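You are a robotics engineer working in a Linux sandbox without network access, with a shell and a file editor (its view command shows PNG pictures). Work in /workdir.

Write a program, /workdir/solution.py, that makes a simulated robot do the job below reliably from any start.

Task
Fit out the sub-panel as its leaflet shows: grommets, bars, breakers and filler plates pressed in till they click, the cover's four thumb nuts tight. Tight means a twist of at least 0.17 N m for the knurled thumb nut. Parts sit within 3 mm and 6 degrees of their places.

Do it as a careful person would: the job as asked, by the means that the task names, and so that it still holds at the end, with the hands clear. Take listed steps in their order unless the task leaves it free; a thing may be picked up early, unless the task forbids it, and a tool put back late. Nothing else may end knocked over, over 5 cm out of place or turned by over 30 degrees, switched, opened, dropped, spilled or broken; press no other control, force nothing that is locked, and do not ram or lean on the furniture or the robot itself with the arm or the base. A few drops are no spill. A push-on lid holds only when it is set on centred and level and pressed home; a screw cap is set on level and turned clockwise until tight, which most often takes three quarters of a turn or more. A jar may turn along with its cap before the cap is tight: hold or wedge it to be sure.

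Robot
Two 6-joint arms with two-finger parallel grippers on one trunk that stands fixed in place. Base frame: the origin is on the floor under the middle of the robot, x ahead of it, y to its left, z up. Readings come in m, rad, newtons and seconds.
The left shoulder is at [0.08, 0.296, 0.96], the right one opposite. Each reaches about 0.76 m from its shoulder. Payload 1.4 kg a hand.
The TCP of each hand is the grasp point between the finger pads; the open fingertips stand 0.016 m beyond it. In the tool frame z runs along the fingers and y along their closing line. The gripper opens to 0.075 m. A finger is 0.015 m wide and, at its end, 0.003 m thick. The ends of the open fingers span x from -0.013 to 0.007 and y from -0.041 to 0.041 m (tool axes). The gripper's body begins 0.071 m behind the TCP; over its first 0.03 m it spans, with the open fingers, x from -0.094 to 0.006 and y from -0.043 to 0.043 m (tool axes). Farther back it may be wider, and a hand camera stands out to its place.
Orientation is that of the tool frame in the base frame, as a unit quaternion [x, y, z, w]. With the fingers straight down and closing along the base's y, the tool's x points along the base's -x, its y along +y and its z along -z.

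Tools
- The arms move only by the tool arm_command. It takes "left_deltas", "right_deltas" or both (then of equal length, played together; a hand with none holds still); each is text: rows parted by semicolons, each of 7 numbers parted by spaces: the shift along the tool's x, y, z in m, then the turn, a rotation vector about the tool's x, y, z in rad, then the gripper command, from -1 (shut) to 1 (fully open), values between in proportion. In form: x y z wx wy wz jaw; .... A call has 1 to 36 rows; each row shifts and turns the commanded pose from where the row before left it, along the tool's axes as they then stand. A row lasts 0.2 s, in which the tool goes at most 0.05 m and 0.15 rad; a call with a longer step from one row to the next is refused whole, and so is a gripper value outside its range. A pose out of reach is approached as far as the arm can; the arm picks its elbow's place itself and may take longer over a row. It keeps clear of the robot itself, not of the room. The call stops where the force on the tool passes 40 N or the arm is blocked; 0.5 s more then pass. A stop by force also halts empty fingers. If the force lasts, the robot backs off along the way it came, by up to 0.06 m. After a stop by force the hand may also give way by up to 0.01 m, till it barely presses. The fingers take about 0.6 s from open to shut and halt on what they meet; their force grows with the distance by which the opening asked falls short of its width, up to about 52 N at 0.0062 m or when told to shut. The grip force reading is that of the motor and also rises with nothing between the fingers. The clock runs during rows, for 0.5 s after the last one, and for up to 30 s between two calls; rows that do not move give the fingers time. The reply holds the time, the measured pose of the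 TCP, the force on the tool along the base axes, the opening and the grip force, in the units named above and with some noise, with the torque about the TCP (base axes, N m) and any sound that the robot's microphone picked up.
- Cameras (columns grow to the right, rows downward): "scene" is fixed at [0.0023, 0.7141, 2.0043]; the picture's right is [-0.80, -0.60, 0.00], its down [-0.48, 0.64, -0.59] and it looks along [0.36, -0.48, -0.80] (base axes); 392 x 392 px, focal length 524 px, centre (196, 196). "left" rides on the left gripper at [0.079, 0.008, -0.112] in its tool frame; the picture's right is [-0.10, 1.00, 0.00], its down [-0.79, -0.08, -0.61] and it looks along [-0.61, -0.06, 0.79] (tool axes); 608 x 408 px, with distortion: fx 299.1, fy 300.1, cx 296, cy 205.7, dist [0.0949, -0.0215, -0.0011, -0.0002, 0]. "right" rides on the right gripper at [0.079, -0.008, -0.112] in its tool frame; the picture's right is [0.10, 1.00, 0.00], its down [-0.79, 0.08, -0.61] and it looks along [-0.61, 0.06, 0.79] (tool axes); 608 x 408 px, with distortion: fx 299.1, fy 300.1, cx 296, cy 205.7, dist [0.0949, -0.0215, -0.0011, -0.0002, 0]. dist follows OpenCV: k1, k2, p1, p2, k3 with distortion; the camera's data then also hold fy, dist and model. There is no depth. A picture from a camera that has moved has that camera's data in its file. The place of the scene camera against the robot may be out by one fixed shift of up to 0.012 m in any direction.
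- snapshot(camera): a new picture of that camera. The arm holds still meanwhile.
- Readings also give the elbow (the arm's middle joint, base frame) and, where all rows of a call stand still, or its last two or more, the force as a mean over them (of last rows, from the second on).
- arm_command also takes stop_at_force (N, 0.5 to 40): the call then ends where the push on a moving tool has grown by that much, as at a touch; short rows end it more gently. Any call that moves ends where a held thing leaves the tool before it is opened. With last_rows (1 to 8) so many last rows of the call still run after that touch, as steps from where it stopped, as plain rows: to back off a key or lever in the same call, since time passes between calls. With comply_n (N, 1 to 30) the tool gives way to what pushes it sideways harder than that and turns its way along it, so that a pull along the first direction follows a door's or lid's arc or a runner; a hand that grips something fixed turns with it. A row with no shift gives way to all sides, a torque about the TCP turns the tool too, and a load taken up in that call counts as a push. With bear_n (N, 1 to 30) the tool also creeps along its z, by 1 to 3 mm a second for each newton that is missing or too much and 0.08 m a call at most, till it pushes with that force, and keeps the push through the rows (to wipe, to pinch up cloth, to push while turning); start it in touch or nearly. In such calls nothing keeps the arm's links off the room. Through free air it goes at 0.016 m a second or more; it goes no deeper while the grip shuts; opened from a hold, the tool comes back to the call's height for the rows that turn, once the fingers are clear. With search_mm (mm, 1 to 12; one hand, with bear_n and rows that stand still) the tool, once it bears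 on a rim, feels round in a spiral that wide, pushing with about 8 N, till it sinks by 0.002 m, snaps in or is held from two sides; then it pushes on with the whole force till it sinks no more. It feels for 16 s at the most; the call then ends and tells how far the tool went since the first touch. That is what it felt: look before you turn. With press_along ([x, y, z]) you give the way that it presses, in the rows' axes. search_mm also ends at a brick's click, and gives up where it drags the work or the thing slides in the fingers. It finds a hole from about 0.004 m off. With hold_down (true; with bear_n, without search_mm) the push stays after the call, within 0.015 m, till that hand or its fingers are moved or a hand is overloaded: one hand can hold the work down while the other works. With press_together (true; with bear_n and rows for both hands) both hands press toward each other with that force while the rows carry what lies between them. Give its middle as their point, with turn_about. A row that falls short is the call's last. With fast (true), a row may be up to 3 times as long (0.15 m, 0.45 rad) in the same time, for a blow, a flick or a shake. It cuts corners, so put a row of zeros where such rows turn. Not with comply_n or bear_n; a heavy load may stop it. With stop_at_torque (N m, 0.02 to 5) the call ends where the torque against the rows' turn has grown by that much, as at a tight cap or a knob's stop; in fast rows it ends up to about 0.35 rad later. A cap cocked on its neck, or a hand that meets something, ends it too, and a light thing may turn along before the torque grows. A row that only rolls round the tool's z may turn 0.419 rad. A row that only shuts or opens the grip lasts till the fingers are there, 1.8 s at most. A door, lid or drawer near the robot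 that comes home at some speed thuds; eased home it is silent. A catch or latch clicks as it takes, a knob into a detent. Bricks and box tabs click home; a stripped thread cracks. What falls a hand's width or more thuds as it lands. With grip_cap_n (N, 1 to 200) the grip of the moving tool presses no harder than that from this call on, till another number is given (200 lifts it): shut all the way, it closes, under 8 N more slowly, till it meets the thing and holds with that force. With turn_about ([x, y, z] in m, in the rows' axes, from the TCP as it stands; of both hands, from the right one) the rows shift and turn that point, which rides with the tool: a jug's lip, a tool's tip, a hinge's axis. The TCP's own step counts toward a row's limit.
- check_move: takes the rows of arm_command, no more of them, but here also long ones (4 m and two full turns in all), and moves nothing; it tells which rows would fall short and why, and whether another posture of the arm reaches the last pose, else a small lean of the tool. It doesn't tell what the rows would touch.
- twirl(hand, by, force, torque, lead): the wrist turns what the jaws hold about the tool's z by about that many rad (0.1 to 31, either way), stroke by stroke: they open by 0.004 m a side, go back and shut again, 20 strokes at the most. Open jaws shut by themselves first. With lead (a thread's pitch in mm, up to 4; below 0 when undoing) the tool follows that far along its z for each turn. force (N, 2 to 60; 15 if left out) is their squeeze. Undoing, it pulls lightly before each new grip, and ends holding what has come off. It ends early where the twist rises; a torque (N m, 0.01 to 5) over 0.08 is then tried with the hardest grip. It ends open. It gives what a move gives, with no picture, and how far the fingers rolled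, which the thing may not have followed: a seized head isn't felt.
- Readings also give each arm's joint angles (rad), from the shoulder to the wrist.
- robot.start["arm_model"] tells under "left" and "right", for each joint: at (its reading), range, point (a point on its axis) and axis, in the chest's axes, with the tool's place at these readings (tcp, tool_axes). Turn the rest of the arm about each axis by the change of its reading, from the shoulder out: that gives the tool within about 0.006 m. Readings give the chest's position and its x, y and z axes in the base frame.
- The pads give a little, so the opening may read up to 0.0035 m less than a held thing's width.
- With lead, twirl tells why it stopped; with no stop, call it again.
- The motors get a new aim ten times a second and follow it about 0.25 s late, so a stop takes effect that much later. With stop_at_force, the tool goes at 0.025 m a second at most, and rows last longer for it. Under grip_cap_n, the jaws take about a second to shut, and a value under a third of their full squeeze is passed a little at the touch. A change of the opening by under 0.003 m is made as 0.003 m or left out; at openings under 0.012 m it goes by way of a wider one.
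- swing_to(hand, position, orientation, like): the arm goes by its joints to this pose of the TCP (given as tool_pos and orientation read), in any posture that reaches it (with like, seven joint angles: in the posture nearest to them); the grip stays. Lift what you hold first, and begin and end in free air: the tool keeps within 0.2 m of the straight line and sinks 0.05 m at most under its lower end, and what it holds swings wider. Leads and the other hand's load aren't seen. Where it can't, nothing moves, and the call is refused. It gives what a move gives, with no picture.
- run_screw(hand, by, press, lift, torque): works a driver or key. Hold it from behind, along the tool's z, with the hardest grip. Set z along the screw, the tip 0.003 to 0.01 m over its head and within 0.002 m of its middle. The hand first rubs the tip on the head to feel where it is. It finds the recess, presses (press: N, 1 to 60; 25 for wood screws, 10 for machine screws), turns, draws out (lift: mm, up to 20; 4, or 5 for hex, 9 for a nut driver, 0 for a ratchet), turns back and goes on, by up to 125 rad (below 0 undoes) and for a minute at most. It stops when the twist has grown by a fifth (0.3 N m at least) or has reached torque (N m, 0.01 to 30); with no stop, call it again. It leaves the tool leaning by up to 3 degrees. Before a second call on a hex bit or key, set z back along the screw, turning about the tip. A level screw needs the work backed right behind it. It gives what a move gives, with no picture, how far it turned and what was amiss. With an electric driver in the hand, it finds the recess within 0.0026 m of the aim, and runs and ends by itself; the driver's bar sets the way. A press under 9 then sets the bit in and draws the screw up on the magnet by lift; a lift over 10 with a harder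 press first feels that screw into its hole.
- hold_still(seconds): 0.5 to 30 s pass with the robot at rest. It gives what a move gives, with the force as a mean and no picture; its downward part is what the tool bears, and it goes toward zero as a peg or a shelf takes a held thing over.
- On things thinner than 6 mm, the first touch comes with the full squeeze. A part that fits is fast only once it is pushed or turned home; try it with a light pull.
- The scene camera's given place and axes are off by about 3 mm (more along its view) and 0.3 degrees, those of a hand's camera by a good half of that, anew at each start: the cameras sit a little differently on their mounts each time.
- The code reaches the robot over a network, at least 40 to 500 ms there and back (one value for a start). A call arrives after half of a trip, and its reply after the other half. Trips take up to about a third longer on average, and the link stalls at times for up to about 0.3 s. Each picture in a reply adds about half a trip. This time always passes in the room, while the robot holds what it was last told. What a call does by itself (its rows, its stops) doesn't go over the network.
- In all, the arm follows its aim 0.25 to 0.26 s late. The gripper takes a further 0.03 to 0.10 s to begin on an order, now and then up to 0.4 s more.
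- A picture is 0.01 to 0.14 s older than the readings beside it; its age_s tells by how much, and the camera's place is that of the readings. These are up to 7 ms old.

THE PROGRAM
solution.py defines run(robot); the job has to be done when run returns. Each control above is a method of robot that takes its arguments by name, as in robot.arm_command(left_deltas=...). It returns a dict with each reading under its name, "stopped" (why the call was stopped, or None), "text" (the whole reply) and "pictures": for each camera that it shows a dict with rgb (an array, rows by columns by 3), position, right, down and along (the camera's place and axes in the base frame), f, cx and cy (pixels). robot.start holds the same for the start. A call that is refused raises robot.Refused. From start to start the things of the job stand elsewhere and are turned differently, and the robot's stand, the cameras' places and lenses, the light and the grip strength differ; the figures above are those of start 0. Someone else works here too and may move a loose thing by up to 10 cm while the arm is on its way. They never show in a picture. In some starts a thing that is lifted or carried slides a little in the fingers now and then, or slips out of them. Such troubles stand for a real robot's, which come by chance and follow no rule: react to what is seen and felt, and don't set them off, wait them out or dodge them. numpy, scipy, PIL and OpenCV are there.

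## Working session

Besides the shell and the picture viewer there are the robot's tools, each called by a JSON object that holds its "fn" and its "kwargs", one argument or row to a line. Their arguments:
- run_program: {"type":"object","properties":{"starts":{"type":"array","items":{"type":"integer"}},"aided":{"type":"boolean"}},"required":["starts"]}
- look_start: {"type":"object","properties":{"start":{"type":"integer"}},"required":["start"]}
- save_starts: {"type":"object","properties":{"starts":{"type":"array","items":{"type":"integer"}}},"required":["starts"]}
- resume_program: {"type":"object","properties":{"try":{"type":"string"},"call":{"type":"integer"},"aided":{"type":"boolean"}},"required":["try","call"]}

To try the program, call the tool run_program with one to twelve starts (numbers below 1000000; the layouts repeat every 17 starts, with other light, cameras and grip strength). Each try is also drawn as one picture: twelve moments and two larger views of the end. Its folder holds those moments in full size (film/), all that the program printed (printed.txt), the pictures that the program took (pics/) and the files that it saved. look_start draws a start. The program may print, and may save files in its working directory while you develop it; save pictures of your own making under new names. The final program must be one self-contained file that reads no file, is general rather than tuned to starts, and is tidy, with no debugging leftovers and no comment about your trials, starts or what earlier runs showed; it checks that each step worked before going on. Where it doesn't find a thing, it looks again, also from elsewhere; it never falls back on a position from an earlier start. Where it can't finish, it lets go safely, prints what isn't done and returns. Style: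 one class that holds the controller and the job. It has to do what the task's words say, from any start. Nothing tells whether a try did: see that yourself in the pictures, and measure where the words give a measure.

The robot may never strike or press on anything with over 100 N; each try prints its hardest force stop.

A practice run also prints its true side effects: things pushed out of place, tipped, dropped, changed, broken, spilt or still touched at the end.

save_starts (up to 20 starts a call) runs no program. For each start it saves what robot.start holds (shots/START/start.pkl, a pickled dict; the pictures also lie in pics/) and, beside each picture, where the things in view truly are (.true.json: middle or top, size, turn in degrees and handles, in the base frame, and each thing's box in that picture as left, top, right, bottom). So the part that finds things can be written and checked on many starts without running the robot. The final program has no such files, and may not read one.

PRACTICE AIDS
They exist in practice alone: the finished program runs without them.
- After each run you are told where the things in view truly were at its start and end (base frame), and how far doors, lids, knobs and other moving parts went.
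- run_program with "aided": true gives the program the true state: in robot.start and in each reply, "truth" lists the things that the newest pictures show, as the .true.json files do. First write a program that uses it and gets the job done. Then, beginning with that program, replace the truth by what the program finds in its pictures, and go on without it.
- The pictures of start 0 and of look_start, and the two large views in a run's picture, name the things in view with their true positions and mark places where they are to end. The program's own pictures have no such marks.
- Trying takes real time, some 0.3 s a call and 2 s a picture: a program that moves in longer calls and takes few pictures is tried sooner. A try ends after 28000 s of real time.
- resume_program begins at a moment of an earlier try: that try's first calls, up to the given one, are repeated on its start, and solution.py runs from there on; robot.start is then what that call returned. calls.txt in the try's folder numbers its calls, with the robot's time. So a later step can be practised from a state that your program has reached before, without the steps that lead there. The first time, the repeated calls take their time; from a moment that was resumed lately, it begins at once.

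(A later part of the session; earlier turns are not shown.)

```bash
cd /workdir; cat src/e_job.py src/f_motion.py
```

```text
# ---------------------------------------------------------------- the controller and the job

# An arm's reading errors: its base (shift, turn), its joints' zeros, its camera's mount (shift, turn).
ERROR_MEAN = np.r_[0, 0, 0, 0, -0.016, 0, 0, 0.01, 0.015, -0.017, np.zeros(8)]
ERROR_SPREAD = np.r_[[0.002] * 3, 0.006, 0.008, 0.003, 0.015, 0.012, 0.015, 0.05, 0.04, 0.04, [0.002] * 3, [0.004] * 3]
BACKLASH = 0.0022
SPRINGS = np.array([80, 80, 80, 10, 10, 10])
STICTION = np.array([3.3, 13.5, 4.5, 5, 5.5, 4]) / 1000
FLEX = 0.075
TIGHT = 0.26
SWAY = 3.5
FULL_OPENING = 0.075
SURVEY = [(0, 0.16, 1.0, 0), (0, 0.3, 1.02, 10), (5, 0.36, 1.04, 25), (-20, 0.34, 1.04, 25), (-22, 0.2, 1.0, 3)]
NUDGES = 0.0013 * np.array([(0, 0), (1, 0), (-1, 0), (0, 1), (0, -1), (2, 1), (-2, -1), (-2, 1), (2, -1)])
ATTITUDES = Rotation.random(700, random_state=0).as_rotvec()


class Setback(Exception):
    """A step did not go as planned."""


class NoWay(Setback):
    """No part is known that could be brought to its seat."""


class NoRoom(Setback):
    """No clear way leads to a posture; the arm has not moved."""


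class Job:
    def __init__(self, robot):
        self.robot, self.reading = robot, robot.start
        self.hands = [self.new_hand(name, side) for name, side in (('left', 1), ('right', -1))]
        self.panel, self.sightings, self.parts, self.bounds, self.area, self.meetings = None, [], [], [], None, None
        self.clicked, self.random, self.mishaps, self.lost = False, np.random.default_rng(0), 0, None
        self.doubts, self.failures = [], []

    # ------------------------------------------------------------ readings and calibration

    def new_hand(self, name, side):
        arm = arm_geometry(self.reading['arm_model'][name], np.array([0, 0, 0.96]))
        hand = NS(name=name, side=side, arm=arm, errors=ERROR_MEAN.copy(), play=0.0, q=None, jaw=1.0, held=None,
                  grip=None, wood=None, astray=False, bias=np.zeros(6), strain=np.zeros(6), mount_fits=[])
        self.read(hand)
        hand.aim = hand.q.copy()
        hand.mount = inv(forward(arm, hand.q)) @ develop(self.reading['pictures'][name]).read
        return hand

    def read(self, hand):
        """The joints' readings are coarse: sharpen them with the reading of the tool's pose."""
        r, arm = {key[len(hand.name) + 1:]: v for key, v in self.reading.items() if key.startswith(hand.name)}, hand.arm
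        q = (np.array(r['joint angles'])[JOINTS] - arm.zero) * arm.sign
        back = inv(forward(arm, q))
        weight = 1 / np.repeat([1.2e-4, 1e-3], 3)
        J = twist(back @ forward(arm, q + 1e-4 * np.eye(6))).T * 1e4 * weight[:, None]
        miss = twist(back @ frame(r['tool_pos'], Rotation.from_quat(r['orientation']).as_rotvec())) * weight
        q += np.linalg.solve(J.T @ J + np.eye(6) / 4e-4 ** 2, J.T @ miss)
        if hand.q is not None:
            hand.play = np.clip(hand.play + hand.q[0] - q[0], -BACKLASH, BACKLASH)
        hand.q, hand.width, hand.force, hand.moment = q, r['width'], np.array(r['force']), np.array(r['moment'])

    @staticmethod
    def base_of(hand, errors):
        return hand.arm.shifts[0] @ untwist(errors[:6]) @ inv(hand.arm.shifts[0])

    def tool(self, hand, q=None, play=None, errors=None):
        """Where the tool truly is at these readings."""
        q, errors = hand.q - hand.strain if q is None else q, hand.errors if errors is None else errors
        play = np.multiply.outer(hand.play if play is None else play, np.eye(6)[0])
        return self.base_of(hand, errors) @ forward(hand.arm, q + errors[6:12] + sag(hand.arm, q) + play)

    def joints(self, hand, T):
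        """The readings at which the tool truly is at T."""
        q = inverse(hand.arm, inv(self.base_of(hand, hand.errors)) @ T)
        return q - hand.errors[6:12] - sag(hand.arm, q)

    def other(self, hand):
        return self.hands[hand is self.hands[0]]

    @staticmethod
    def limbs(hand, q=None):
        frames = link_frames(hand.arm, hand.q if q is None else q)
        return [(model, frames[joint]) for joint, model in LIMBS.items()]

    def arm_shapes(self, hand, q=None):
        return self.limbs(hand, q) + hand_shapes(hand.width, self.tool(hand, q))

    def camera_mount(self, hand, errors=None):
        return hand.mount @ untwist((hand.errors if errors is None else errors)[12:])

    def view_of(self, hand, picture):
        view = develop(picture)
        view.hand, view.play, view.width = hand, hand.play, hand.width
        view.q = inverse(hand.arm, view.read @ inv(hand.mount)) - hand.strain
        back = inv(self.locate(view).pose)
        robot = [(model, back @ T) for model, T in self.limbs(hand) + self.arm_shapes(self.other(hand)) + [(TRUNK, np.eye(4))]]
        robot += hand_shapes(hand.width, inv(self.camera_mount(hand)), PALM)
        hit = cast([(TABLE, back @ frame((0, 0, TABLE_Z)))] + robot, rays_at(view, coarse_pixels(view)))
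        blocked = (hit.thing > 0).reshape(-1, len(range(0, view.size[0], COARSE))).astype(np.uint8)
        view.whole = view.valid
        view.valid = view.whole & (cv2.dilate(cv2.resize(blocked, view.size), np.ones((9, 9))) == 0)
        return view

    def locate(self, view):
        view.pose = self.tool(view.hand, view.q, view.play) @ self.camera_mount(view.hand)
        return view

    def sight_panel(self, view, found):
        """Keep a fit of the panel for the calibration; a little is allowed for what the arm's model lacks."""
        loose = np.linalg.inv(found.info + stiffness(1, 1)) + np.linalg.inv(stiffness(4e-4, 0.0015))
        self.sightings.append(NS(hand=view.hand, q=view.q, play=view.play, back=inv(found.T),
                                 root=np.linalg.cholesky(np.linalg.inv(loose)).T))

    def calibrate(self):
        """Fit the panel's place and both arms' reading errors to all sightings of the panel."""
        stacks = [[np.array([getattr(s, key) for s in self.sightings if s.hand is hand])
                   for key in ('q', 'play', 'back', 'root')] for hand in self.hands]

        def place(x):
            return frame((x[0], x[1], TABLE_Z + PANEL_HEIGHT / 1000), (0, 0, x[2]))

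        def misses(x):
            errors = x[3:].reshape(2, -1)
            out = [((errors - ERROR_MEAN) / ERROR_SPREAD).ravel()]
            for hand, e, (q, play, back, root) in zip(self.hands, errors, stacks):
                out += [m.root @ twist(m.back @ inv(self.camera_mount(hand, e))) for m in hand.mount_fits]
                if len(q):
                    seen = inv(self.tool(hand, q, play, e) @ self.camera_mount(hand, e)) @ place(x)
                    out.append(np.einsum('nij,nj->ni', root, twist(back @ seen)).ravel())
            return np.concatenate(out)

        start = np.r_[twist(self.panel)[[0, 1, 5]], self.hands[0].errors, self.hands[1].errors]
        x = settle_fit(misses, start, len(start) - 3)
        self.panel = place(x)
        self.hands[0].errors, self.hands[1].errors = x[3:].reshape(2, -1)
        self.misses = misses(x)  #dbg

    def fit_mount(self, view):
        """The open fingers in a picture tell how the camera sits on the hand."""
        hand = view.hand
        pair = shape([solid('hand', put(T, s.pts) * 1000, step=2)
                      for model, T in hand_shapes(view.width)[:2] for s in model.solids[:2]])
        lower = NS(**{**vars(view), 'valid': view.whole & (np.arange(view.size[1]) < view.centre[1] + 90)[:, None]})
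        found = fit(lower, pair, inv(hand.mount), prior=stiffness(0.02, 0.004), reaches=(5, 3, 2))
        if found and found.score > 0.4:
            loose = np.linalg.inv(found.info + stiffness(0.02, 0.004)) + np.linalg.inv(stiffness(4e-4, 0.002))
            hand.mount_fits.append(NS(back=inv(found.T), root=np.linalg.cholesky(np.linalg.inv(loose)).T))

    # ------------------------------------------------------------ finding the panel

    def spot_panel(self, view):
        """Search one view for the panel, by its colours and then by its edges."""
        view.suits = rate_paints(view)
        explain(view, [(TABLE, frame((0, 0, TABLE_Z)))])
        trials = grid(np.arange(0.25, 0.76, 0.025), np.arange(-0.4, 0.41, 0.025), np.radians(np.arange(-150, -29, 12)))
        poses = flat_poses(trials, TABLE_Z + PANEL_HEIGHT / 1000)
        gain = np.concatenate([gains(view, PANEL_DOTS, some)[0] for some in np.array_split(poses, 50)])
        T = inv(view.pose) @ poses[gain.argmax()]
        for span, count, blur in (((0.045, 0.045, 0.21), (17, 17, 11), 2.5), ((0.008, 0.008, 0.04), (7, 7, 7), 1.5)):
            poses = T @ flat_poses(grid(*[np.linspace(-1, 1, n) for n in count]) * span, 0)
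            T = poses[edge_gains(view, outline(view, PANEL, T), poses, blur).argmax()]
        found = seek(view, PANEL, T, (), stiffness(0.008, 0.035))
        return found if found and found.score > 0.52 and found.count > 400 else None

    # ------------------------------------------------------------ moving

    def hear(self, reply):
        self.reading = reply
        self.clicked |= 'snap' in reply.get('heard', '')
        for hand in self.hands:
            self.read(hand)
        odd = {k: v for k, v in self.reading.items() if not k.startswith(('left_', 'right_', 'chest', 'left joints', 'right joints', 'stops so')) and k not in ('time', 'text', 'pictures', 'truth') and v}  #dbg
        if odd: log('   reply:', odd.get('stopped', '')[:70], odd.get('heard', ''), [k for k in odd if not k.startswith(('stopped', 'heard'))] or '')  #dbg

    def command(self, hand, rows, **options):
        text = ';'.join(' '.join(f'{v:.6f}' for v in (*row, hand.jaw)) for row in rows)
        self.hear(self.robot.arm_command(**{hand.name + '_deltas': text}, **options))
        short = [text for key, text in self.reading.items() if 'out of reach' in key]
        if self.reading['stopped'] or short:
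            for each in self.hands if self.reading['stopped'] else [hand]:
                each.aim, each.astray, each.strain = each.q + each.bias, True, np.zeros(6)
            raise Setback(self.reading['stopped'] or short[0])

    def send(self, hand, aims, **options):
        """Command a list of postures, one a row unless that is too long a step."""
        aims = np.vstack([hand.aim, np.clip(aims, *(hand.arm.limits + (0.02, -0.02)).T)])
        while (rows := self.rows(hand, aims, 0.048, 0.146)).max() > 1:
            aims = np.vstack([aims[0], *(np.linspace(a, b, 2 + int(n))[1:] for a, b, n in zip(aims, aims[1:], rows))])
        for i in range(1, len(aims), 36):
            poses = forward(hand.arm, np.vstack([hand.aim, aims[i:i + 36]]))
            self.command(hand, twist(inv(poses[:-1]) @ poses[1:]), **options)
            hand.aim = aims[i:i + 36][-1]
            self.check_hold(hand)

    @staticmethod
    def rows(hand, postures, shift, turn):
        """How many rows of this size it takes from each posture to the next."""
        poses = forward(hand.arm, postures)
        moves = twist(inv(poses[:-1]) @ poses[1:])
        return np.maximum(norm(moves[:, :3]) / shift, norm(moves[:, 3:]) / turn)

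    def glide(self, hand, postures, step=0.04, **options):
        """Aim through these postures, easing in and out; after a long way, give the links time to catch up."""
        knots = np.vstack([hand.aim, postures])
        fine = np.vstack([np.linspace(a, b, 12, endpoint=False) for a, b in zip(knots, knots[1:])] + [knots[-1]])
        swing = np.abs(np.diff(fine[:, :3], axis=0)).max(1)
        rows = np.r_[0, np.cumsum(np.maximum(self.rows(hand, fine, step, min(0.13, 5 * step)), swing / 0.11) + 1e-9)]
        count = int(np.ceil(rows[-1])) + (2 if rows[-1] > 1 else 0)
        pace = np.minimum(np.minimum(np.arange(count), np.arange(count)[::-1]) + 0.7, 2.2)
        times = np.cumsum(np.r_[pace, np.zeros(min(5, int(swing.sum() / 0.1)))]) / pace.sum() * rows[-1]
        self.send(hand, np.array([np.interp(times, rows, column) for column in fine.T]).T, **options)

    def set_jaw(self, hand, width, **options):
        hand.jaw = float(np.clip(2 * width / FULL_OPENING - 1, -1, 1))
        self.send(hand, [hand.aim], **options)

    def snapshot(self, hand):
        return self.view_of(hand, self.robot.snapshot(camera=hand.name)['pictures'][hand.name])

    def rates(self, hand, q, point=(0, 0, 0)):
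        """Shift of a point of the tool, and its turn, per turn of each joint (base axes)."""
        F = link_frames(hand.arm, q)
        axes = np.array([F[j][:3, AXES[j]] for j in range(6)])
        return np.c_[np.cross(axes, put(F[6], point) - np.array([T[:3, 3] for T in F[:6]])), axes].T

    def friction(self, hand, q):
        """How far each joint's aim has to lead before it moves."""
        return STICTION * (1, 2 * norm(forward(hand.arm, q)[:2, 3] - hand.arm.links[0, :2]), 1, 1, 1, 1)

    def move(self, hand, postures, step=0.04, free=True, **options):
        """Bring the readings along these postures, allowing for the joints' friction; in free air, learn their sag."""
        knots = np.vstack([hand.q - hand.strain, postures])
        way, friction = np.tanh(np.diff(knots, axis=0) / 0.0015), self.friction(hand, knots[-1])
        hand.strain = np.zeros(6)
        self.glide(hand, knots + hand.bias + friction * np.vstack([way[:1], way]), step, **options)
        if norm(hand.force) > 18:
            self.send(hand, [hand.q + hand.bias / 2])
            raise Setback('the hand has met something')
        if free and norm(hand.force) < 11:
            lag = hand.aim - hand.q
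            hand.bias += 0.5 * (lag - friction * way[-1] - hand.bias) * (np.abs(knots[-1] - knots[-2]) > 0.0015)
            hand.bias = hand.bias.clip(lag - friction - 0.004, lag + friction + 0.004).clip(-0.035, 0.035)

    def slide(self, hand, T, step=0.012, free=True):
        """Take the tool to T in a straight line."""
        here = self.tool(hand)
        way = twist(inv(here) @ T)
        shares = np.linspace(0, 1, 2 + int(norm(way[:3]) / 0.02 + norm(way[3:]) / 0.1))[1:, None]
        self.move(hand, self.joints(hand, here @ untwist(shares * way)), step, free)

    def miss(self, hand, T, point=PAD):
        return put(self.tool(hand), point) - put(T, point)

    def correct(self, hand, T, point, spare=0.002, free=True):
        """One step toward T that leaves small errors of height and turn alone, since chasing them only adds jitter."""
        here, miss = self.tool(hand), self.miss(hand, T, point)
        turn, pivot = twist(T @ inv(here))[3:], put(here, point)
        shift = miss.clip(-spare, spare) * UP - miss
        self.slide(hand, frame(pivot + shift, turn - turn.clip(-0.008, 0.008)) @ frame(-pivot) @ here, 0.006, free)

    def settle(self, hand, T, within=0.001, point=PAD, tries=8, spare=0.002):
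        """Correct till a point of the tool is where it should be; gives how far it stays off."""
        trace = []  #dbg
        for _ in range(tries):
            miss = self.miss(hand, T, point)
            trace.append(f'{norm(miss[:2]) * 1000:.1f}/{miss[Z] * 1000:.0f}')  #dbg
            if norm(miss[:2]) < within and abs(miss[Z]) < spare:
                break
            self.correct(hand, T, point, spare / 2)
        log('   settle', *trace, (self.miss(hand, T, point) * 1000).round(1))  #dbg
        return norm(self.miss(hand, T, point))

    def press(self, hand, T, forces, point):
        """Push with these forces, one a row, at a point of the tool that is kept over its place at T."""
        q = self.joints(hand, lifted(T, self.miss(hand, T, point)[Z]))
        push = forces @ self.rates(hand, q, point)[:3] / SPRINGS
        self.send(hand, q + hand.bias + (1 + FLEX) * push + self.friction(hand, q) * np.tanh(push / 0.004))
        hand.strain = FLEX * push[-1]

    def way_out(self, hand, T):
        """Poses on the roomiest straight way from T: where the hand first comes clear of things, and a little farther."""
        angles, lengths = np.radians(np.arange(-80, 81, 16)), np.arange(0.005, 0.1, 0.005)
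        ways = np.vstack([UP, np.c_[np.sin(angles), 0 * angles, -np.cos(angles)] @ T[:3, :3].T])
        tools = frame(ways[:, None] * lengths[:, None]) @ T
        postures = self.joints(hand, tools.reshape(-1, 4, 4))
        room = self.room_along(hand, postures).clip(max=0.009)
        room = np.minimum(room, (slack(hand.arm, postures) - 0.03) / 3).reshape(len(ways), -1)
        ends = (room >= room.max(1, keepdims=True) - 0.001).argmax(1)
        merit = [np.r_[r[:end + 1], np.full(8, r[end])][:8].mean() + r[:end + 1].min() / 2 - 0.02 * lengths[end] for r, end in zip(room, ends)]
        k = np.argmax(merit + (0.03 if hand.held else 0.0008) * ways[:, Z] - 0.0008 * ways @ T[:3, Z])
        farther = ends[k] + np.cumprod(room[k, ends[k] + 1:ends[k] + 4] > room[k, ends[k]] - 0.002).sum()
        return tools[k, ends[k]], tools[k, farther]

    def raised(self, hand, T, height):
        """The posture at a height over T, or as high as the arm can go there."""
        postures = self.joints(hand, lifted(T, np.linspace(height, 0, 9)))
        return postures[np.minimum(slack(hand.arm, postures), 0.03).argmax()]

    def withdraw(self, hand):
        if hand.astray:
            self.regain(hand)
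        self.slide(hand, self.way_out(hand, self.tool(hand))[1])

    def reach(self, hand, T, within=0.005):
        """Bring the hand in among the parts; False if it does not get there."""
        near, far = self.way_out(hand, T)
        if norm(self.miss(hand, far)) > 0.03:
            self.travel(hand, self.joints(hand, far))
        for _ in range(2):
            self.slide(hand, near)
            if self.settle(hand, near, 0.0015) < within:
                self.slide(hand, T)
                return self.settle(hand, T, 0.0013, tries=4) < within
            self.regain(hand, 0.003)
        return False

    def regain(self, hand, rise=0.0):
        """After a halt the commanded pose is not known exactly: command one outright."""
        T = lifted(forward(hand.arm, hand.q + hand.bias), rise)
        if slack(hand.arm, inverse(hand.arm, T)) < 0.02:
            T = forward(hand.arm, hand.q + 0.1 * (self.home(hand) - hand.q))
        try:
            self.hear(self.robot.swing_to(hand=hand.name, position=T[:3, 3].tolist(), like=self.reading[hand.name + '_joint angles'],
                                          orientation=Rotation.from_matrix(T[:3, :3]).as_quat().tolist()))
        except self.robot.Refused as refusal:
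            log('   regain refused', refusal)  #dbg
            return
        hand.astray = bool(self.reading['stopped'])
        hand.aim = hand.q + hand.bias if hand.astray else inverse(hand.arm, T)
        log('   regain', ((hand.aim - hand.q) * 1000).round(), self.reading['stopped'])  #dbg

    @staticmethod
    def limb_room(hand, postures, things):
        frames = link_frames(hand.arm, postures)
        return gaps(things, np.concatenate([put(frames[j], pts) for j, pts in LIMB_POINTS.items()], -2), 0.07).min(-1) - 0.038

    def arm_room(self, hand, postures, things, widths):
        """The room between an arm and some things. The robot goes by its readings to keep clear of its own trunk."""
        room = np.minimum(hand_room(things, self.tool(hand, postures), widths), self.limb_room(hand, postures, things))
        return np.minimum(room, hand_room([(TRUNK, np.eye(4))], forward(hand.arm, postures + hand.bias), widths) - 0.002)

    def room_along(self, hand, postures):
        """The room that the arm and what it holds have at each posture."""
        tools, things = self.tool(hand, postures), self.obstacles(hand.held) + self.arm_shapes(self.other(hand))
        room = self.arm_room(hand, postures, things, max(hand.width, (hand.jaw + 1) / 2 * FULL_OPENING))
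        if hand.held:
            room = np.minimum(room, gaps(things, put(tools @ inv(hand.grip.tool), hand.held.kind.skin)).min(-1))
        bulk = gaps([(BULK, self.tool(self.other(hand)))], put(tools, BULK_POINTS), 0.1).min(-1) - 0.06
        return np.minimum(room, np.maximum(bulk, bulk / 10 + 0.004))

    def ways(self, hand, start, goal):
        """Lists of postures that lead from a start to a goal, the simplest first."""
        rise, home = np.array([0, -0.12, 0, 0.12, 0, 0]), self.home(hand)
        for via in ([], [np.r_[goal[0], home[1:]]], [home]):
            for a, b in ((0, 0), (1, 1), (2, 1), (1, 2), (2, 2), (3, 3), (4, 4)):
                yield [start + a * rise, *via, goal + b * rise, goal]
        for spread in np.linspace(0.1, 0.5, 40):
            shares = self.random.uniform(0, 0.6, (2, 6))
            yield [*(start, goal) + shares * (home - (start, goal)) + self.random.normal(0, spread / 2, (2, 6)), goal]

    def best_way(self, hand, start, goal):
        """The simplest way that is clear, by how much it is so, and whether it at least touches nothing."""
        ends, best = np.minimum(self.room_along(hand, np.array([start, goal])), 0.016), NS(margin=-1)
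        for count, way in enumerate(self.ways(hand, start, goal)):
            knots = np.vstack([start, np.clip(way, *(hand.arm.limits + (0.03, -0.03)).T)])
            path = between(knots, 0.03)
            need = np.min([0.13 * np.abs(path - q).max(1) + 0.8 * end - 0.001 for q, end in zip((start, goal), ends)], 0).clip(max=0.013)
            room = np.minimum(self.room_along(hand, path), (slack(hand.arm, path) + 0.1) / 5)
            if (room - need).min() > best.margin:
                best = NS(margin=(room - need).min(), postures=knots[1:][norm(np.diff(knots, axis=0)) > 0],
                          clear=bool((room - need.clip(max=0.002)).min() > -0.001))
            if best.margin > -0.0001 * max(0, count - 20):
                break
        log(f'   travel {hand.name} way {count} room {best.margin * 1000:.0f} ends', (ends * 1000).round())  #dbg
        return best

    def escape(self, hand, q):
        """Postures that wind from a tight spot up into the open: a tree of small steps grows where it is roomy, high and new."""
        pads, steps, parents, uses = self.tool(hand, q[None]) @ frame(PAD), np.zeros((1, 6)), np.array([-1]), np.zeros(1)
        postures, rooms, scale = q[None], self.room_along(hand, q[None]), np.repeat([0.004, 0.03], 3)
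        for _ in range(120):
            heights = pads[:, Z, 3] - TABLE_Z
            if ((heights > 0.14) & (rooms > 0.012)).any():
                way = [np.argmax((heights > 0.14) & (rooms > 0.012))]
                while parents[way[0]] >= 0:
                    way.insert(0, parents[way[0]])
                log(f'   escape {len(way)} of {len(pads)} room {rooms[way[1:]].min(initial=1) * 1000:.1f}')  #dbg
                return np.vstack([q, (postures[way[:-1]] + postures[way[1:]]) / 2])
            cells = np.unique(np.round(twist(pads @ inv(pads[0])) / scale / 4), axis=0, return_inverse=True)[1].ravel()
            odds = np.exp(25 * heights + 250 * rooms.clip(max=0.013)) / np.bincount(cells)[cells] / (1 + uses) ** 2
            stems = self.random.choice(len(pads), 150, p=odds / odds.sum())
            np.add.at(uses, stems, 0.2)
            tries = (0.8 * steps[stems] + self.random.normal(0, 0.8, (150, 6))).clip(-2, 2)
            tried = self.joints(hand, pads[stems] @ untwist(tries * scale) @ frame(-PAD))
            room = np.minimum(self.room_along(hand, tried), (slack(hand.arm, tried) - 0.02) / 3)
            good = room > np.minimum(rooms[stems] - 0.0002, 0.003)
            good &= room > min(rooms[0], 0.003) - 0.0006
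            pads, steps, parents, uses, postures, rooms = (np.concatenate([old, new[good]]) for old, new in zip(
                (pads, steps, parents, uses, postures, rooms), (self.tool(hand, tried) @ frame(PAD), tries, stems, 0 * room, tried, room)))
        raise NoRoom('there is no clear way')

    def travel(self, hand, goal):
        """Go to a posture by the simplest way that is clear."""
        if hand.astray:
            self.regain(hand)
        if self.room_along(hand, hand.q[None])[0] < 0.005:
            self.withdraw(hand)
        if self.room_along(hand, goal[None])[0] < -0.002:
            raise NoRoom('there is no room for the hand')
        way = self.best_way(hand, hand.q, goal)
        legs = [(way.postures, 0.04)] * way.clear
        if way.margin < -0.007 or not way.clear:
            with suppress(NoRoom):
                out, back = self.escape(hand, hand.q), self.escape(hand, goal)
                way = self.best_way(hand, out[-1], back[-1])
                legs = [(out[1:], 0.008), (way.postures, 0.04), (back[-2::-1], 0.008)] if way.clear else legs
        if not legs:
            raise NoRoom('there is no clear way')
        for postures, step in legs:
            if len(postures):
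                self.move(hand, postures, step)

    def home(self, hand):
        return self.joints(hand, aimed((0.2, 0.38 * hand.side, 1.0), 0.5 * hand.side, 0))

    def rest(self, hand):
        if np.abs(hand.q - self.home(hand)).max() > 0.1:
            self.travel(hand, self.home(hand))
```

```bash
cd /workdir; cat src/g_find.py src/h_plan.py
```

```text
    # ------------------------------------------------------------ finding the parts

    def scene(self, without=None):
        return [(TABLE, frame((0, 0, TABLE_Z))), (PANEL, self.panel)] + [
            (part.kind.model, part.pose) for part in self.parts if part is not without]

    def around(self, view, pose, without=None):
        """What may hide or border a thing at this pose, in the camera's frame."""
        back, toward = inv(view.pose), pose[:3, 3] - view.pose[:3, 3]
        things = self.scene(without)
        offsets = np.array([put(T, model.corners.mean(0)) for model, T in things]) - view.pose[:3, 3]
        reach = np.array([norm(model.high - model.low) / 2 + 0.09 for model, _ in things])
        near = norm(np.cross(offsets, toward / norm(toward))) < reach
        return [(model, back @ T) for (model, T), keep in zip(things, near) if keep]

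    @staticmethod
    def total_gain(views, dots, poses):
        total = np.zeros(len(poses))
        for view in views:
            P = put(inv(view.pose), poses[:, :3, 3])
            seen = np.flatnonzero((np.abs(pixels(view, P) - view.size / 2) < view.size / 2 + 40).all(1) & (norm(P) < 0.65))
            for some in np.array_split(seen, len(seen) * len(dots) // 100000 + 1):
                gain, area = gains(view, dots, poses[some])
                total[some] += gain - area
        return total

    def levels(self, spots):
        """The height on which a part would lie at each spot; only after a mishap can one lie on the panel."""
        if not self.mishaps:
            return np.full(spots.shape[:-1], TABLE_Z)
        heights, fixed = np.arange(0.1, 0, -0.001), [(part.kind.model, part.pose) for part in self.parts if part.fitted]
        filled = gaps(fixed + [(PANEL, self.panel)], spots[..., None, :] * (1, 1, 0) + np.outer(TABLE_Z + heights, UP)) < 0.0005
        return TABLE_Z + (filled * heights).max(-1)

    def surface(self, step, margin):
        """Spots all over the table, a little above it."""
        spots = put(self.panel, grid(np.arange(-0.54 - margin, 0.55 + margin, step), np.arange(-0.24 - margin, 0.2 + margin, step), [0]))
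        return np.c_[spots[:, :2], self.levels(spots) + 0.012]

    @staticmethod
    def misfit(views, spots):
        """How badly what is known accounts for the pictures at each spot; 0.5 where none shows it."""
        total, count = np.full(len(spots), 5e-4), np.full(len(spots), 1e-3)
        for view in views:
            P = put(inv(view.pose), spots)
            u, v = (pixels(view, P) / COARSE + 0.5).clip(0, np.array(view.depth.shape[::-1]) - 1).astype(int).T
            weight = (P[:, Z] < view.depth[v, u] + 0.003) * (P[:, Z] > 0) * (norm(P) < 0.65) / norm(P) ** 4
            total, count = total + weight * -view.known[v, u], count + weight
        return total / count

    def refine(self, views, offer):
        """Climb from a rough pose on the table to the best gain near it."""
        kind, (place, level) = offer.kind, np.split(twist(offer.pose @ inv(offer.rest.pose))[[X, Y, 5, Z]], [3])
        steps = grid((0, -0.5, 0.5), (0, -0.5, 0.5), np.array([0, -1, 1]) / kind.radius if offer.rest.turns else [0])
        for span in (1, 1, 0.5, 0.5, 0.25):
            places = place + span * kind.step * steps
            gain = self.total_gain(views, offer.rest.dots, flat_poses(places, level[0]) @ offer.rest.pose)
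            place = places[gain.argmax()]
        offer.pose, offer.merit = flat_poses(place, level[0]) @ offer.rest.pose, gain.max()

    def fit_lying(self, view, part, closely=False):
        """Fit a part that lies on something level to one view's edges."""
        prior = stiffness(0.005, (0.08, 0.08, 0.08 if part.kind.turns else 0.002), frame(part.kind.middle))
        prior += stiffness((1, 1, 0.002 if closely else 0.001), (0.005, 0.005, 9), frame(part.kind.middle) @ inv(part.pose * (1, 1, 1, 0) + np.diag((0, 0, 0, 1))))
        problem = view, part.kind.model, inv(view.pose) @ part.pose, self.around(view, part.pose, part), prior
        return seek(*problem) if closely else fit(*problem, (6, 3, 1.5))

    def recheck(self, view, part):
        """Set a lying part's pose as a close view shows it; gives how well they agree, or None if too little of it shows."""
        found = self.fit_lying(view, part)
        if found and found.score < 0.6:
            found = self.fit_lying(view, part, closely=True)
        if not found or found.count < len(part.kind.model.marks) / 14:
            return None
        middle, shift = put(part.pose, part.kind.middle), view.pose @ found.T @ inv(part.pose)
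        log(f'   recheck {part.kind.name} {found.score:.2f} {found.count}/{len(part.kind.model.marks)}', ((put(shift, middle) - middle) * 1000).round(1), (twist(shift)[3:] * 1000).round())  #dbg
        if found.score > 0.35:
            part.pose = frame(put(shift, middle)) @ about(Z, twist(shift)[5]) @ frame(-middle) @ part.pose
        return found.score

    @staticmethod
    def identify(views, part):
        """Tell by its colours whether a part is another of the same form or lies end for end; True if it was mistaken."""
        kinds = [part.kind] + [kind for kind in KINDS.values() if kind is not part.kind and np.allclose(kind.model.corners, part.kind.model.corners)]
        options = [(kind, part.pose @ about(Z, turn)) for kind in kinds for turn in (0, np.pi)[:1 + (kind.turns == 1)]]
        merits = np.array([sum(exact_gain(view, kind.model, pose) for view in views) for kind, pose in options])
        if len(options) > 1: log('   identify', part.kind.name, (merits - merits[0]).round())  #dbg
        if merits.max() > merits[0] + 40:
            part.kind, part.pose = options[merits.argmax()]
        return merits.max() > merits[0] + 40

    def read_paints(self, view, without=None):
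        view.suits = rate_paints(self.locate(view))
        explain(view, self.scene(without))
        return view

    def loose(self):
        return [part for part in self.parts if not part.fitted and not any(part is hand.held for hand in self.hands)]

    def forget(self, part):
        log('FORGET', part.kind.name, put(part.pose, part.kind.middle).round(3))  #dbg
        self.parts = [other for other in self.parts if other is not part]
        self.doubts.append(NS(kind=part.kind, spot=put(part.pose, part.kind.middle)))

    def review(self, view, target):
        """Check a part and its neighbours against a new view, unless two searches have borne them out; True if they lie as was thought."""
        same = True
        for part in self.loose():
            if gaps([(part.kind.model, part.pose)], put(target.pose, target.kind.few[:, :3]), 0.07).min() < 0.06:
                score, middle = self.recheck(view, part), put(part.pose, part.kind.middle)
                doubtful = score is not None and score < 0.3 or part is target and not score
                if doubtful and sum(norm(middle - lost.spot) < 0.005 for lost in self.doubts) < 2:
                    self.forget(part)
                    same = False
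        return same

    def sharpen(self, views, part):
        """Set a lying part's pose from the edges in the nearest views; gives how well they agree with it."""
        kind, middle, seen = part.kind, put(part.pose, part.kind.middle), []
        for view in sorted(views, key=lambda view: norm(view.pose[:3, 3] - middle)):
            if len(seen) < 4 and np.abs(pixels(view, put(inv(view.pose), middle)) / view.size - 0.5).max() < 0.5 + kind.radius:
                marks = outline(view, kind.model, inv(view.pose) @ part.pose, self.around(view, part.pose, part))
                seen += [(view, marks)] * (len(marks.idx) > len(kind.model.marks) / 14)
        if not seen:
            return 0
        for span, count, blur in ((0.004 + min(kind.radius, 0.05) / 5, 9, 2), (0.002, 3, 1.2)):
            steps = np.linspace(-span, span, count)
            moves = frame(middle) @ flat_poses(grid(steps, steps, steps[::2] / kind.radius * 0.8 if part.rest.turns else [0]), 0) @ frame(-middle)
            gain = sum(edge_gains(view, marks, inv(view.pose) @ moves @ part.pose, blur) for view, marks in seen)
            part.pose = moves[gain.argmax()] @ part.pose
        part.edge = gain.max() / len(seen)  #dbg
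        middle, found = put(part.pose, kind.middle), [(0, 0, 0, 0, 1e-9)]
        for view, _ in seen:
            f = self.fit_lying(view, part)
            if f:
                shift = view.pose @ f.T @ inv(part.pose)
                found.append([*(put(shift, middle) - middle)[:2], twist(shift)[5], f.score, f.count / f.T[Z, 3] ** 2])
        found = np.array(found)
        part.scores = found[1:, 3]  #dbg
        x, y, yaw = np.average(found[:, :3], 0, found[:, 4] * found[:, 3] ** 4 + 1e-9)
        part.pose = frame(middle + (x, y, 0)) @ about(Z, yaw) @ frame(-middle) @ part.pose
        return np.average(found[:, 3], 0, found[:, 4] * found[:, 3] + 1e-9)

    def find_parts(self, views):
        """Add the parts that are not yet known. The best offer is checked ever more closely till it is taken or dropped."""
        for view in views:
            self.read_paints(view)
        for lost in {lost.kind.name: lost for lost in self.doubts}.values():
            if self.missing(lost.kind):
                self.hunt(views, lost)
        spots = self.surface(0.007, 0.04)
        for family in FAMILIES:
            seeds = spots[self.misfit(views, spots) > 1, :2]
            offers = [offer for kind in family if self.missing(kind) and len(seeds) for offer in self.offers(views, kind, seeds)]
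            patience = 120 * sum(self.missing(kind) for kind in family)
            while offers and patience:
                patience -= 1
                best = offers.pop(np.argmax([offer.merit for offer in offers]))
                if best.stage == 0:
                    self.refine(views, best)
                elif best.stage == 1:
                    best.score = self.sharpen(views, best)
                    gain = max(self.total_gain(views, best.rest.dots, best.pose[None])[0], 1000 * (best.score - 0.75))
                    best.merit = gain * min(1, best.rest.odds * best.score / 0.78) ** 2
                else:
                    self.identify(views, best)
                    log('found', best.kind.name, put(best.pose, best.kind.middle).round(3), f'{best.score:.2f} {best.merit:.0f}')  #dbg
                    self.add_part(views, best)
                    offers = [offer for offer in offers if self.missing(offer.kind) and not overlap(offer, best)]
                    continue
                best.stage += 1
                twin = any(o.kind is best.kind and o.stage >= best.stage and norm(twist(inv(o.pose) @ best.pose) * (1, 1, 1, 0.03, 0.03, 0.03)) < 0.003 for o in offers)
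                if best.merit > 0 and best.score > 0.42 and not twin and not any(overlap(best, part) for part in self.parts):
                    offers.append(best)

    def likely_poses(self, views, kind, spots):
        """Poses in which a part may lie about these spots, however it is tilted: a crowd of them climbs on edges and colours."""
        random, edges, (ways, shows) = self.random, [stray_edges(view, self.scene()) for view in views], aspects(views[0], kind.model)
        busy = sum(sample(cv2.GaussianBlur(norm(field), (0, 0), 7), pixels(view, put(inv(view.pose), spots))) * self.shown(view.pose, spots)
                   for view, field in zip(views, edges)) ** 2 + 1e-9
        spots = random.choice(spots, 30000, p=busy / busy.sum())
        poses = flat_poses(np.c_[spots[:, :2], random.uniform(0, 2 * np.pi, len(spots))], spots[:, Z] - 0.012)
        poses = poses @ random.choice([rest.pose for rest in kind.landings], len(poses))
        for blur, count in zip(np.geomspace(4, 1.2, 12), np.geomspace(600, 30, 12).astype(int)):
            steps = random.normal(size=(len(poses), 6)) * random.choice((0, 0.5, 1, 2), (len(poses), 1)) / np.repeat([1, 0.7 * kind.radius], 3)
            poses = poses @ frame(kind.middle) @ untwist(0.0007 * blur * steps) @ frame(-kind.middle)
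            some, merit = random.permutation(np.flatnonzero(shows.any(0)))[:int(900 / blur)], 0.01 * self.total_gain(views, kind.few, poses)
            for view, field in zip(views, edges):
                problem = view, cv2.GaussianBlur(field, (0, 0), blur) * 2.5 * blur, kind.model.marks[some], ways, shows[:, some]
                votes = np.concatenate([edge_votes(*problem, batch) for batch in np.array_split(poses, len(poses) // 1000)])
                merit += votes * 0.0025 * shows.any(0).sum() / len(some)
            poses = poses[np.argsort(-merit)]
            cells = np.c_[put(poses, kind.middle), kind.radius * poses[:, :3, Z], kind.radius * poses[:, :3, X] * bool(kind.turns)]
            best = poses[np.sort(np.unique(np.round(cells / 0.012), axis=0, return_index=True)[1])[:count]]
            poses = np.repeat(best, 4000 // len(best), 0)
        return best

    def fit_tilted(self, views, kind, pose):
        """A part with its whole pose fitted to the edges in several views, and how well they agree with it."""
        fits = [None] * len(views)
        for reach in (4, 2.5, 1.5):
            for i, view in enumerate(views):
                prior = stiffness(0.003, 0.1, frame(kind.middle)) + sum(f.info for f in fits[:i] + fits[i + 1:] if f) / reach ** 2
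                fits[i] = fit(view, kind.model, inv(view.pose) @ pose, self.around(view, pose), prior, (reach, 1.5))
                pose = view.pose @ fits[i].T if fits[i] else pose
        good = np.concatenate([np.zeros(20)] + [f.good for f in fits if f])
        rests = sum(map(bool, fits)) > 1 and -0.01 < gaps(self.scene(), put(pose, kind.skin)).min() < 0.004
        return NS(kind=kind, pose=pose, fitted=False, score=good.mean() * rests, merit=(good - 0.4).sum() * rests)

    def hunt(self, views, lost):
        """Look for a lost part near its last place: it may lie tilted, or where its colour does not show."""
        spots = self.surface(0.005, 0.04)
        spots = spots[norm((spots - lost.spot)[:, :2]) < 0.15]
        views = sorted(views, key=lambda view: -self.shown(view.pose, spots[::20]).sum())[:5]
        if len(spots) and len(views) > 1:
            part = max((self.fit_tilted(views, lost.kind, pose) for pose in self.likely_poses(views, lost.kind, spots)), key=lambda part: part.merit)
            log('hunted', lost.kind.name, put(part.pose, part.kind.middle).round(3), part.pose[Z, :3].round(2), f'{part.score:.2f} {part.merit:.0f}')  #dbg
            self.hunted = part  #dbg
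            if part.score > 0.5:
                self.identify(views, part)
                self.add_part(views, part)

    def add_part(self, views, part):
        self.parts.append(part)
        for view in views:
            explain(view, [(part.kind.model, part.pose)], afresh=False)

    def missing(self, kind):
        return max(0, kind.count - sum(part.kind is kind for part in self.parts))

    def offers(self, views, kind, seeds):
        """Rough poses of a kind of part that suit the pictures better than those next to them."""
        seeds, found = np.unique(np.round(seeds / kind.step), axis=0) * kind.step, []
        footprint = grid((-1, 1), (-1, 1), [0]) * (kind.model.high - kind.model.low).min() / 4
        levels = self.levels(np.c_[seeds, 0 * seeds[:, X]][:, None] + footprint).max(1)
        for rest in kind.landings if self.mishaps else kind.rests:
            yaws = np.arange(0, 2 * np.pi / rest.turns, min(0.35, 2 * kind.step / kind.radius)) if rest.turns else np.zeros(1)
            places = np.c_[np.repeat(seeds, len(yaws), 0), np.tile(yaws, len(seeds))]
            poses = flat_poses(places, np.repeat(levels, len(yaws))) @ rest.pose
            gain = np.zeros(len(poses))
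            likely = self.total_gain(views, rest.key, poses) > 0 if kind.turns == 1 else gain == 0
            gain[likely] = self.total_gain(views, rest.few, poses[likely])
            while gain.max() > 0:
                i = gain.argmax()
                found.append(NS(kind=kind, rest=rest, pose=poses[i], merit=gain[i], stage=0, score=1, fitted=False))
                same_way = np.cos((places[:, 2] - places[i, 2]) * rest.turns) > 0.7
                gain[(norm(places[:, :2] - places[i, :2]) < 2.5 * kind.step) & same_way] = 0
        return found

    # ------------------------------------------------------------ planning how to hold a part

    def obstacles(self, without=None):
        return self.scene(without) + self.bounds + [(TRUNK, np.eye(4))]

    def ease(self, hand, poses, grips, things, spare=0.01, doubt=0.0015, rise=0.04):
        """From 0 to 1 for each pose of a part and each grip: how well the hand gets there from above."""
        down = -poses[:, Z, :3] @ grips.tool[:, :3, Z].T
        score, (i, k) = np.zeros(down.shape), np.nonzero(down > 0.35)
        tools = poses[i] @ grips.tool[k]
        reach = np.min([slack(hand.arm, self.joints(hand, lifted(tools, height))) for height in (0, rise)], 0)
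        i, k, tools, reach = (a[reach > 0] for a in (i, k, tools, reach))
        room = self.arm_room(hand, self.joints(hand, lifted(tools, 0.003)), things, np.minimum((grips.width + grips.extra)[k] + spare, FULL_OPENING))
        least = -0.0005 if hand.held and len(grips.tool) == 1 else doubt
        roomy = np.interp(room - least, (0, 0.001 + 2 * doubt, 0.008), (0, 0.85, 1))
        score[i, k] = np.sqrt((reach / 0.35).clip(0, 1)) * (0.6 + 0.4 * down[i, k]) * roomy
        return score

    def varied(self, scores):
        """The more has gone wrong, the more a choice is left to chance."""
        return scores * self.random.uniform(0.7 ** self.mishaps, 1, np.shape(scores))

    def inside(self, spots):
        """How far spots lie within the table's edges."""
        return -(spots[..., :2] @ self.area[:, :2].T + self.area[:, 2]).max(-1)

    def stages(self, part, rest, shapes=()):
        """Free places on the table where a part can be laid thus to be taken anew, each with its yaws."""
        things, kind = self.scene(part)[1:] + [(TRUNK, frame((0.02, 0, -0.06)))], part.kind
        spots = grid(np.arange(0.2, 0.75, 0.02), np.arange(-0.55, 0.55, 0.02), [TABLE_Z + 0.005])
        free = gaps(things, spots, 0.16) - 0.012 - (kind.model.high - kind.model.low)[:2].min() / 2
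        free = np.min([free, 3 * self.inside(spots) - 0.3 * kind.radius, gaps(shapes, spots, 0.1) - 0.025], 0)
        free, places = free.clip(0, 0.04) / (0.2 + norm(spots[:, :2] - (0.35, 0))), []
        while len(places) < 12 and free.any():
            spot = spots[free.argmax()]
            free[norm(spots - spot) < (0.04 if kind.name == 'cover' else 0.07)] = 0
            poses = flat_poses(grid([spot[X]], [spot[Y]], np.radians(np.arange(0, 360, 15))), TABLE_Z) @ rest.pose
            skins = put(poses, kind.skin)
            poses = poses[(self.inside(skins).min(1) > -0.01 - 4 * kind.radius ** 2) & (gaps(things, skins).min(1) > 0.012)
                          & (gaps(self.bounds, skins, 0.05).min(1) > 0.04) & (gaps(shapes, skins).min(1) > 0.015)]
            places += [poses] * (len(poses) > 0)
        return places

    def lay_out(self, views):
        """Note how far the table is seen to go, and poses for handing over: best beside the panel, so that nothing can fall into it."""
        spots = self.surface(0.02, 0)
        seen = [spots[self.misfit(views, spots) < 0.3], *(put(T, model.corners) for model, T in self.scene()[1:])]
        self.area = ConvexHull(np.vstack(seen)[:, :2]).equations
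        back = max(put(inv(self.panel) @ T, model.corners)[:, Y].max() for model, T in self.scene()[1:])
        self.bounds = [(BACKDROP, self.panel @ frame((0, max(0, back - 0.19), 0)))]
        spots = grid(np.arange(0.28, 0.5, 0.02), np.arange(-0.2, 0.3, 0.02), [TABLE_Z])
        safety = np.minimum(gaps([(PANEL, self.panel)], spots, 0.07), self.inside(spots) + 0.02).clip(0, 0.07) / 0.07
        chosen = np.unique([np.argmax(safety - weight * norm(spots[:, :2] - (0.38, 0))) for weight in (2, 20)])
        self.meetings = NS(poses=frame(spots[chosen, None] + 0.2 * UP, ATTITUDES).reshape(-1, 4, 4),
                           worth=np.repeat(0.4 + 0.6 * safety[chosen], len(ATTITUDES)))

    def offering(self, hand, part, grips):
        """From 0 to 1 for each grip: how well a hand can hold a part thus at each of the poses for handing over."""
        score = np.zeros((len(grips.tool), len(self.meetings.poses)), np.float32)
        for row, tool in zip(score, grips.tool):
            tools = self.meetings.poses @ (frame(-part.kind.middle) @ tool)
            able = (put(tools, WRIST.corners).min(1)[:, [X, Z]] > (0.15, TABLE_Z + 0.1)).all(1) & (tools[:, Y, Z] * hand.side < 0.1)
            postures = inverse(hand.arm, tools[able]) - hand.errors[6:12]
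            ease = np.sqrt((slack(hand.arm, postures) / 0.35 - 0.15).clip(0, 1))
            ease[ease > 0] *= (self.limb_room(hand, postures[ease > 0], [(TRUNK, np.eye(4))]) / 0.015).clip(0, 1)
            row[able] = ease
        return score

    @staticmethod
    def apart(first, second, wanted):
        """From 0 to 1 for each pair of grips: how much room two hands on one part leave each other."""
        room = np.zeros((len(first.tool), len(second.tool)))
        for i, (tool, width) in enumerate(zip(first.tool, first.width)):
            k = np.flatnonzero(wanted[i] & (second.tool[:, :3, Z] @ tool[:3, Z] < 0.3))
            things = hand_shapes(width, tool)[:2] + hand_shapes(width + 0.012, tool)
            room[i, k] = hand_room(things, second.tool[k], np.minimum(second.width[k] + 0.012, FULL_OPENING))
        spread = norm(put(first.tool, BULK_POINTS[0])[:, None] - put(second.tool, BULK_POINTS[0]))
        return ((room - 0.002) / 0.006).clip(0, 1) * ((spread - 0.1) / 0.07).clip(0.1, 1)

    def prospects(self, hand, part, grips, task, depth, memo):
        """For each grip: how well the part gets from there to its seat with so many changes of grip, and the next step."""
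        if task is None:
            return np.ones(len(grips.tool)), [None] * len(grips.tool)
        things, full = self.obstacles(part), grips_of(part.kind.name)
        seats = self.panel @ task.seat @ spins(part.kind)
        score = np.zeros((len(seats), len(grips.tool)))
        score[:, grips.seats] = self.ease(hand, seats, subset(grips, grips.seats), things, 0.006, 0.0008, 0.04 + 0.04 * part.kind.name.endswith('breaker'))
        for failure in self.failures:
            score *= 1 - 0.75 * np.exp(-(norm(twist(inv(failure) @ seats[:, None] @ grips.tool)[..., 3:]) / 0.3) ** 2)
        value, steps = score.max(0), [NS(how='seat', pose=seats[i]) for i in score.argmax(0)]
        if not depth:
            return value, steps
        onward = {}
        for each in self.hands:
            if (each.name, depth) not in memo:
                memo[each.name, depth] = self.prospects(each, part, full, task, depth - 1, memo)[0] * full.worth
            useful = np.argsort(-memo[each.name, depth])[:min(80, np.count_nonzero(memo[each.name, depth]))]
            onward[each.name] = subset(full, useful), memo[each.name, depth][useful]

        def offer(scores, step):
            for k in np.flatnonzero(scores > value):
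                value[k], steps[k] = scores[k], step(k)

        takes, worth = onward[self.other(hand).name]
        if part.kind.name != 'cover' and len(worth):
            takes.tool = about(Z, 0 if part.kind.turns else QUARTER) @ takes.tool
            mine, its = self.offering(hand, part, grips) * self.varied(self.meetings.worth), self.offering(self.other(hand), part, takes)
            pairs = np.array([(its[:, row > 0] * row[row > 0]).max(1, initial=0) for row in mine]) * worth
            pairs *= (0.6 if part.kind.radius > 0.035 else 0.2) * self.apart(grips, takes, pairs > np.maximum(value[:, None] / 0.6, 0.01))
            offer(pairs.max(1), lambda k: NS(how='hand over', grip=subset(takes, pairs[k].argmax()), pose=self.meetings.poses[
                (mine[k] * its[pairs[k].argmax()]).argmax()] @ frame(-part.kind.middle)))
        rests = part.kind.rests[:(value.max() < 0.4) * (1 if depth < 2 else 9)]
        for i, rest in enumerate(rests):
            memo[i] = memo[i] if i in memo else self.stages(part, rest)
        for poses in (poses for i in range(len(rests)) for poses in memo[i]):
            after = np.max([(self.ease(each, poses, onward[each.name][0], things) * onward[each.name][1]).max(1, initial=0)
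                            for each in self.hands], 0)
            if after.any():
                best = np.argsort(-after)[:np.count_nonzero(after)]
                poses, after = (poses[best], after[best, None]) if part.kind.turns else (poses, after.max())
                score = 0.5 * self.ease(hand, poses, grips, things) * self.varied(after)
                offer(score.max(0), lambda k: NS(how='stand', pose=poses[score[:, k].argmax()]))
        return value, steps

    def best_pick(self, part, task, depth, every):
        """The hand and grip to take a part with, and how well the whole way to its seat promises to go."""
        grips, poses, best, memo = grips_of(part.kind.name, every), part.pose @ spins(part.kind), NS(value=0), {}
        for hand in self.hands:
            score = self.ease(hand, poses, grips, self.obstacles(part)) * grips.worth
            able = np.argsort(-score.max(0))[:np.count_nonzero(score.any(0))]
            able = able[np.unique(grips.way[able], return_index=True)[1]]
            if len(able):
                value, steps = self.prospects(hand, part, subset(grips, able), task, depth, memo)
                value *= self.varied(score.max(0)[able])
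                k = value.argmax()
                if value[k] > best.value:
                    best = NS(value=value[k], hand=hand, part=part, grip=subset(grips, able[k]), step=steps[k],
                              ease=score.max(0)[able[k]] / grips.worth[able[k]],
                              pose=poses[score[:, able[k]].argmax()])
        return best
```

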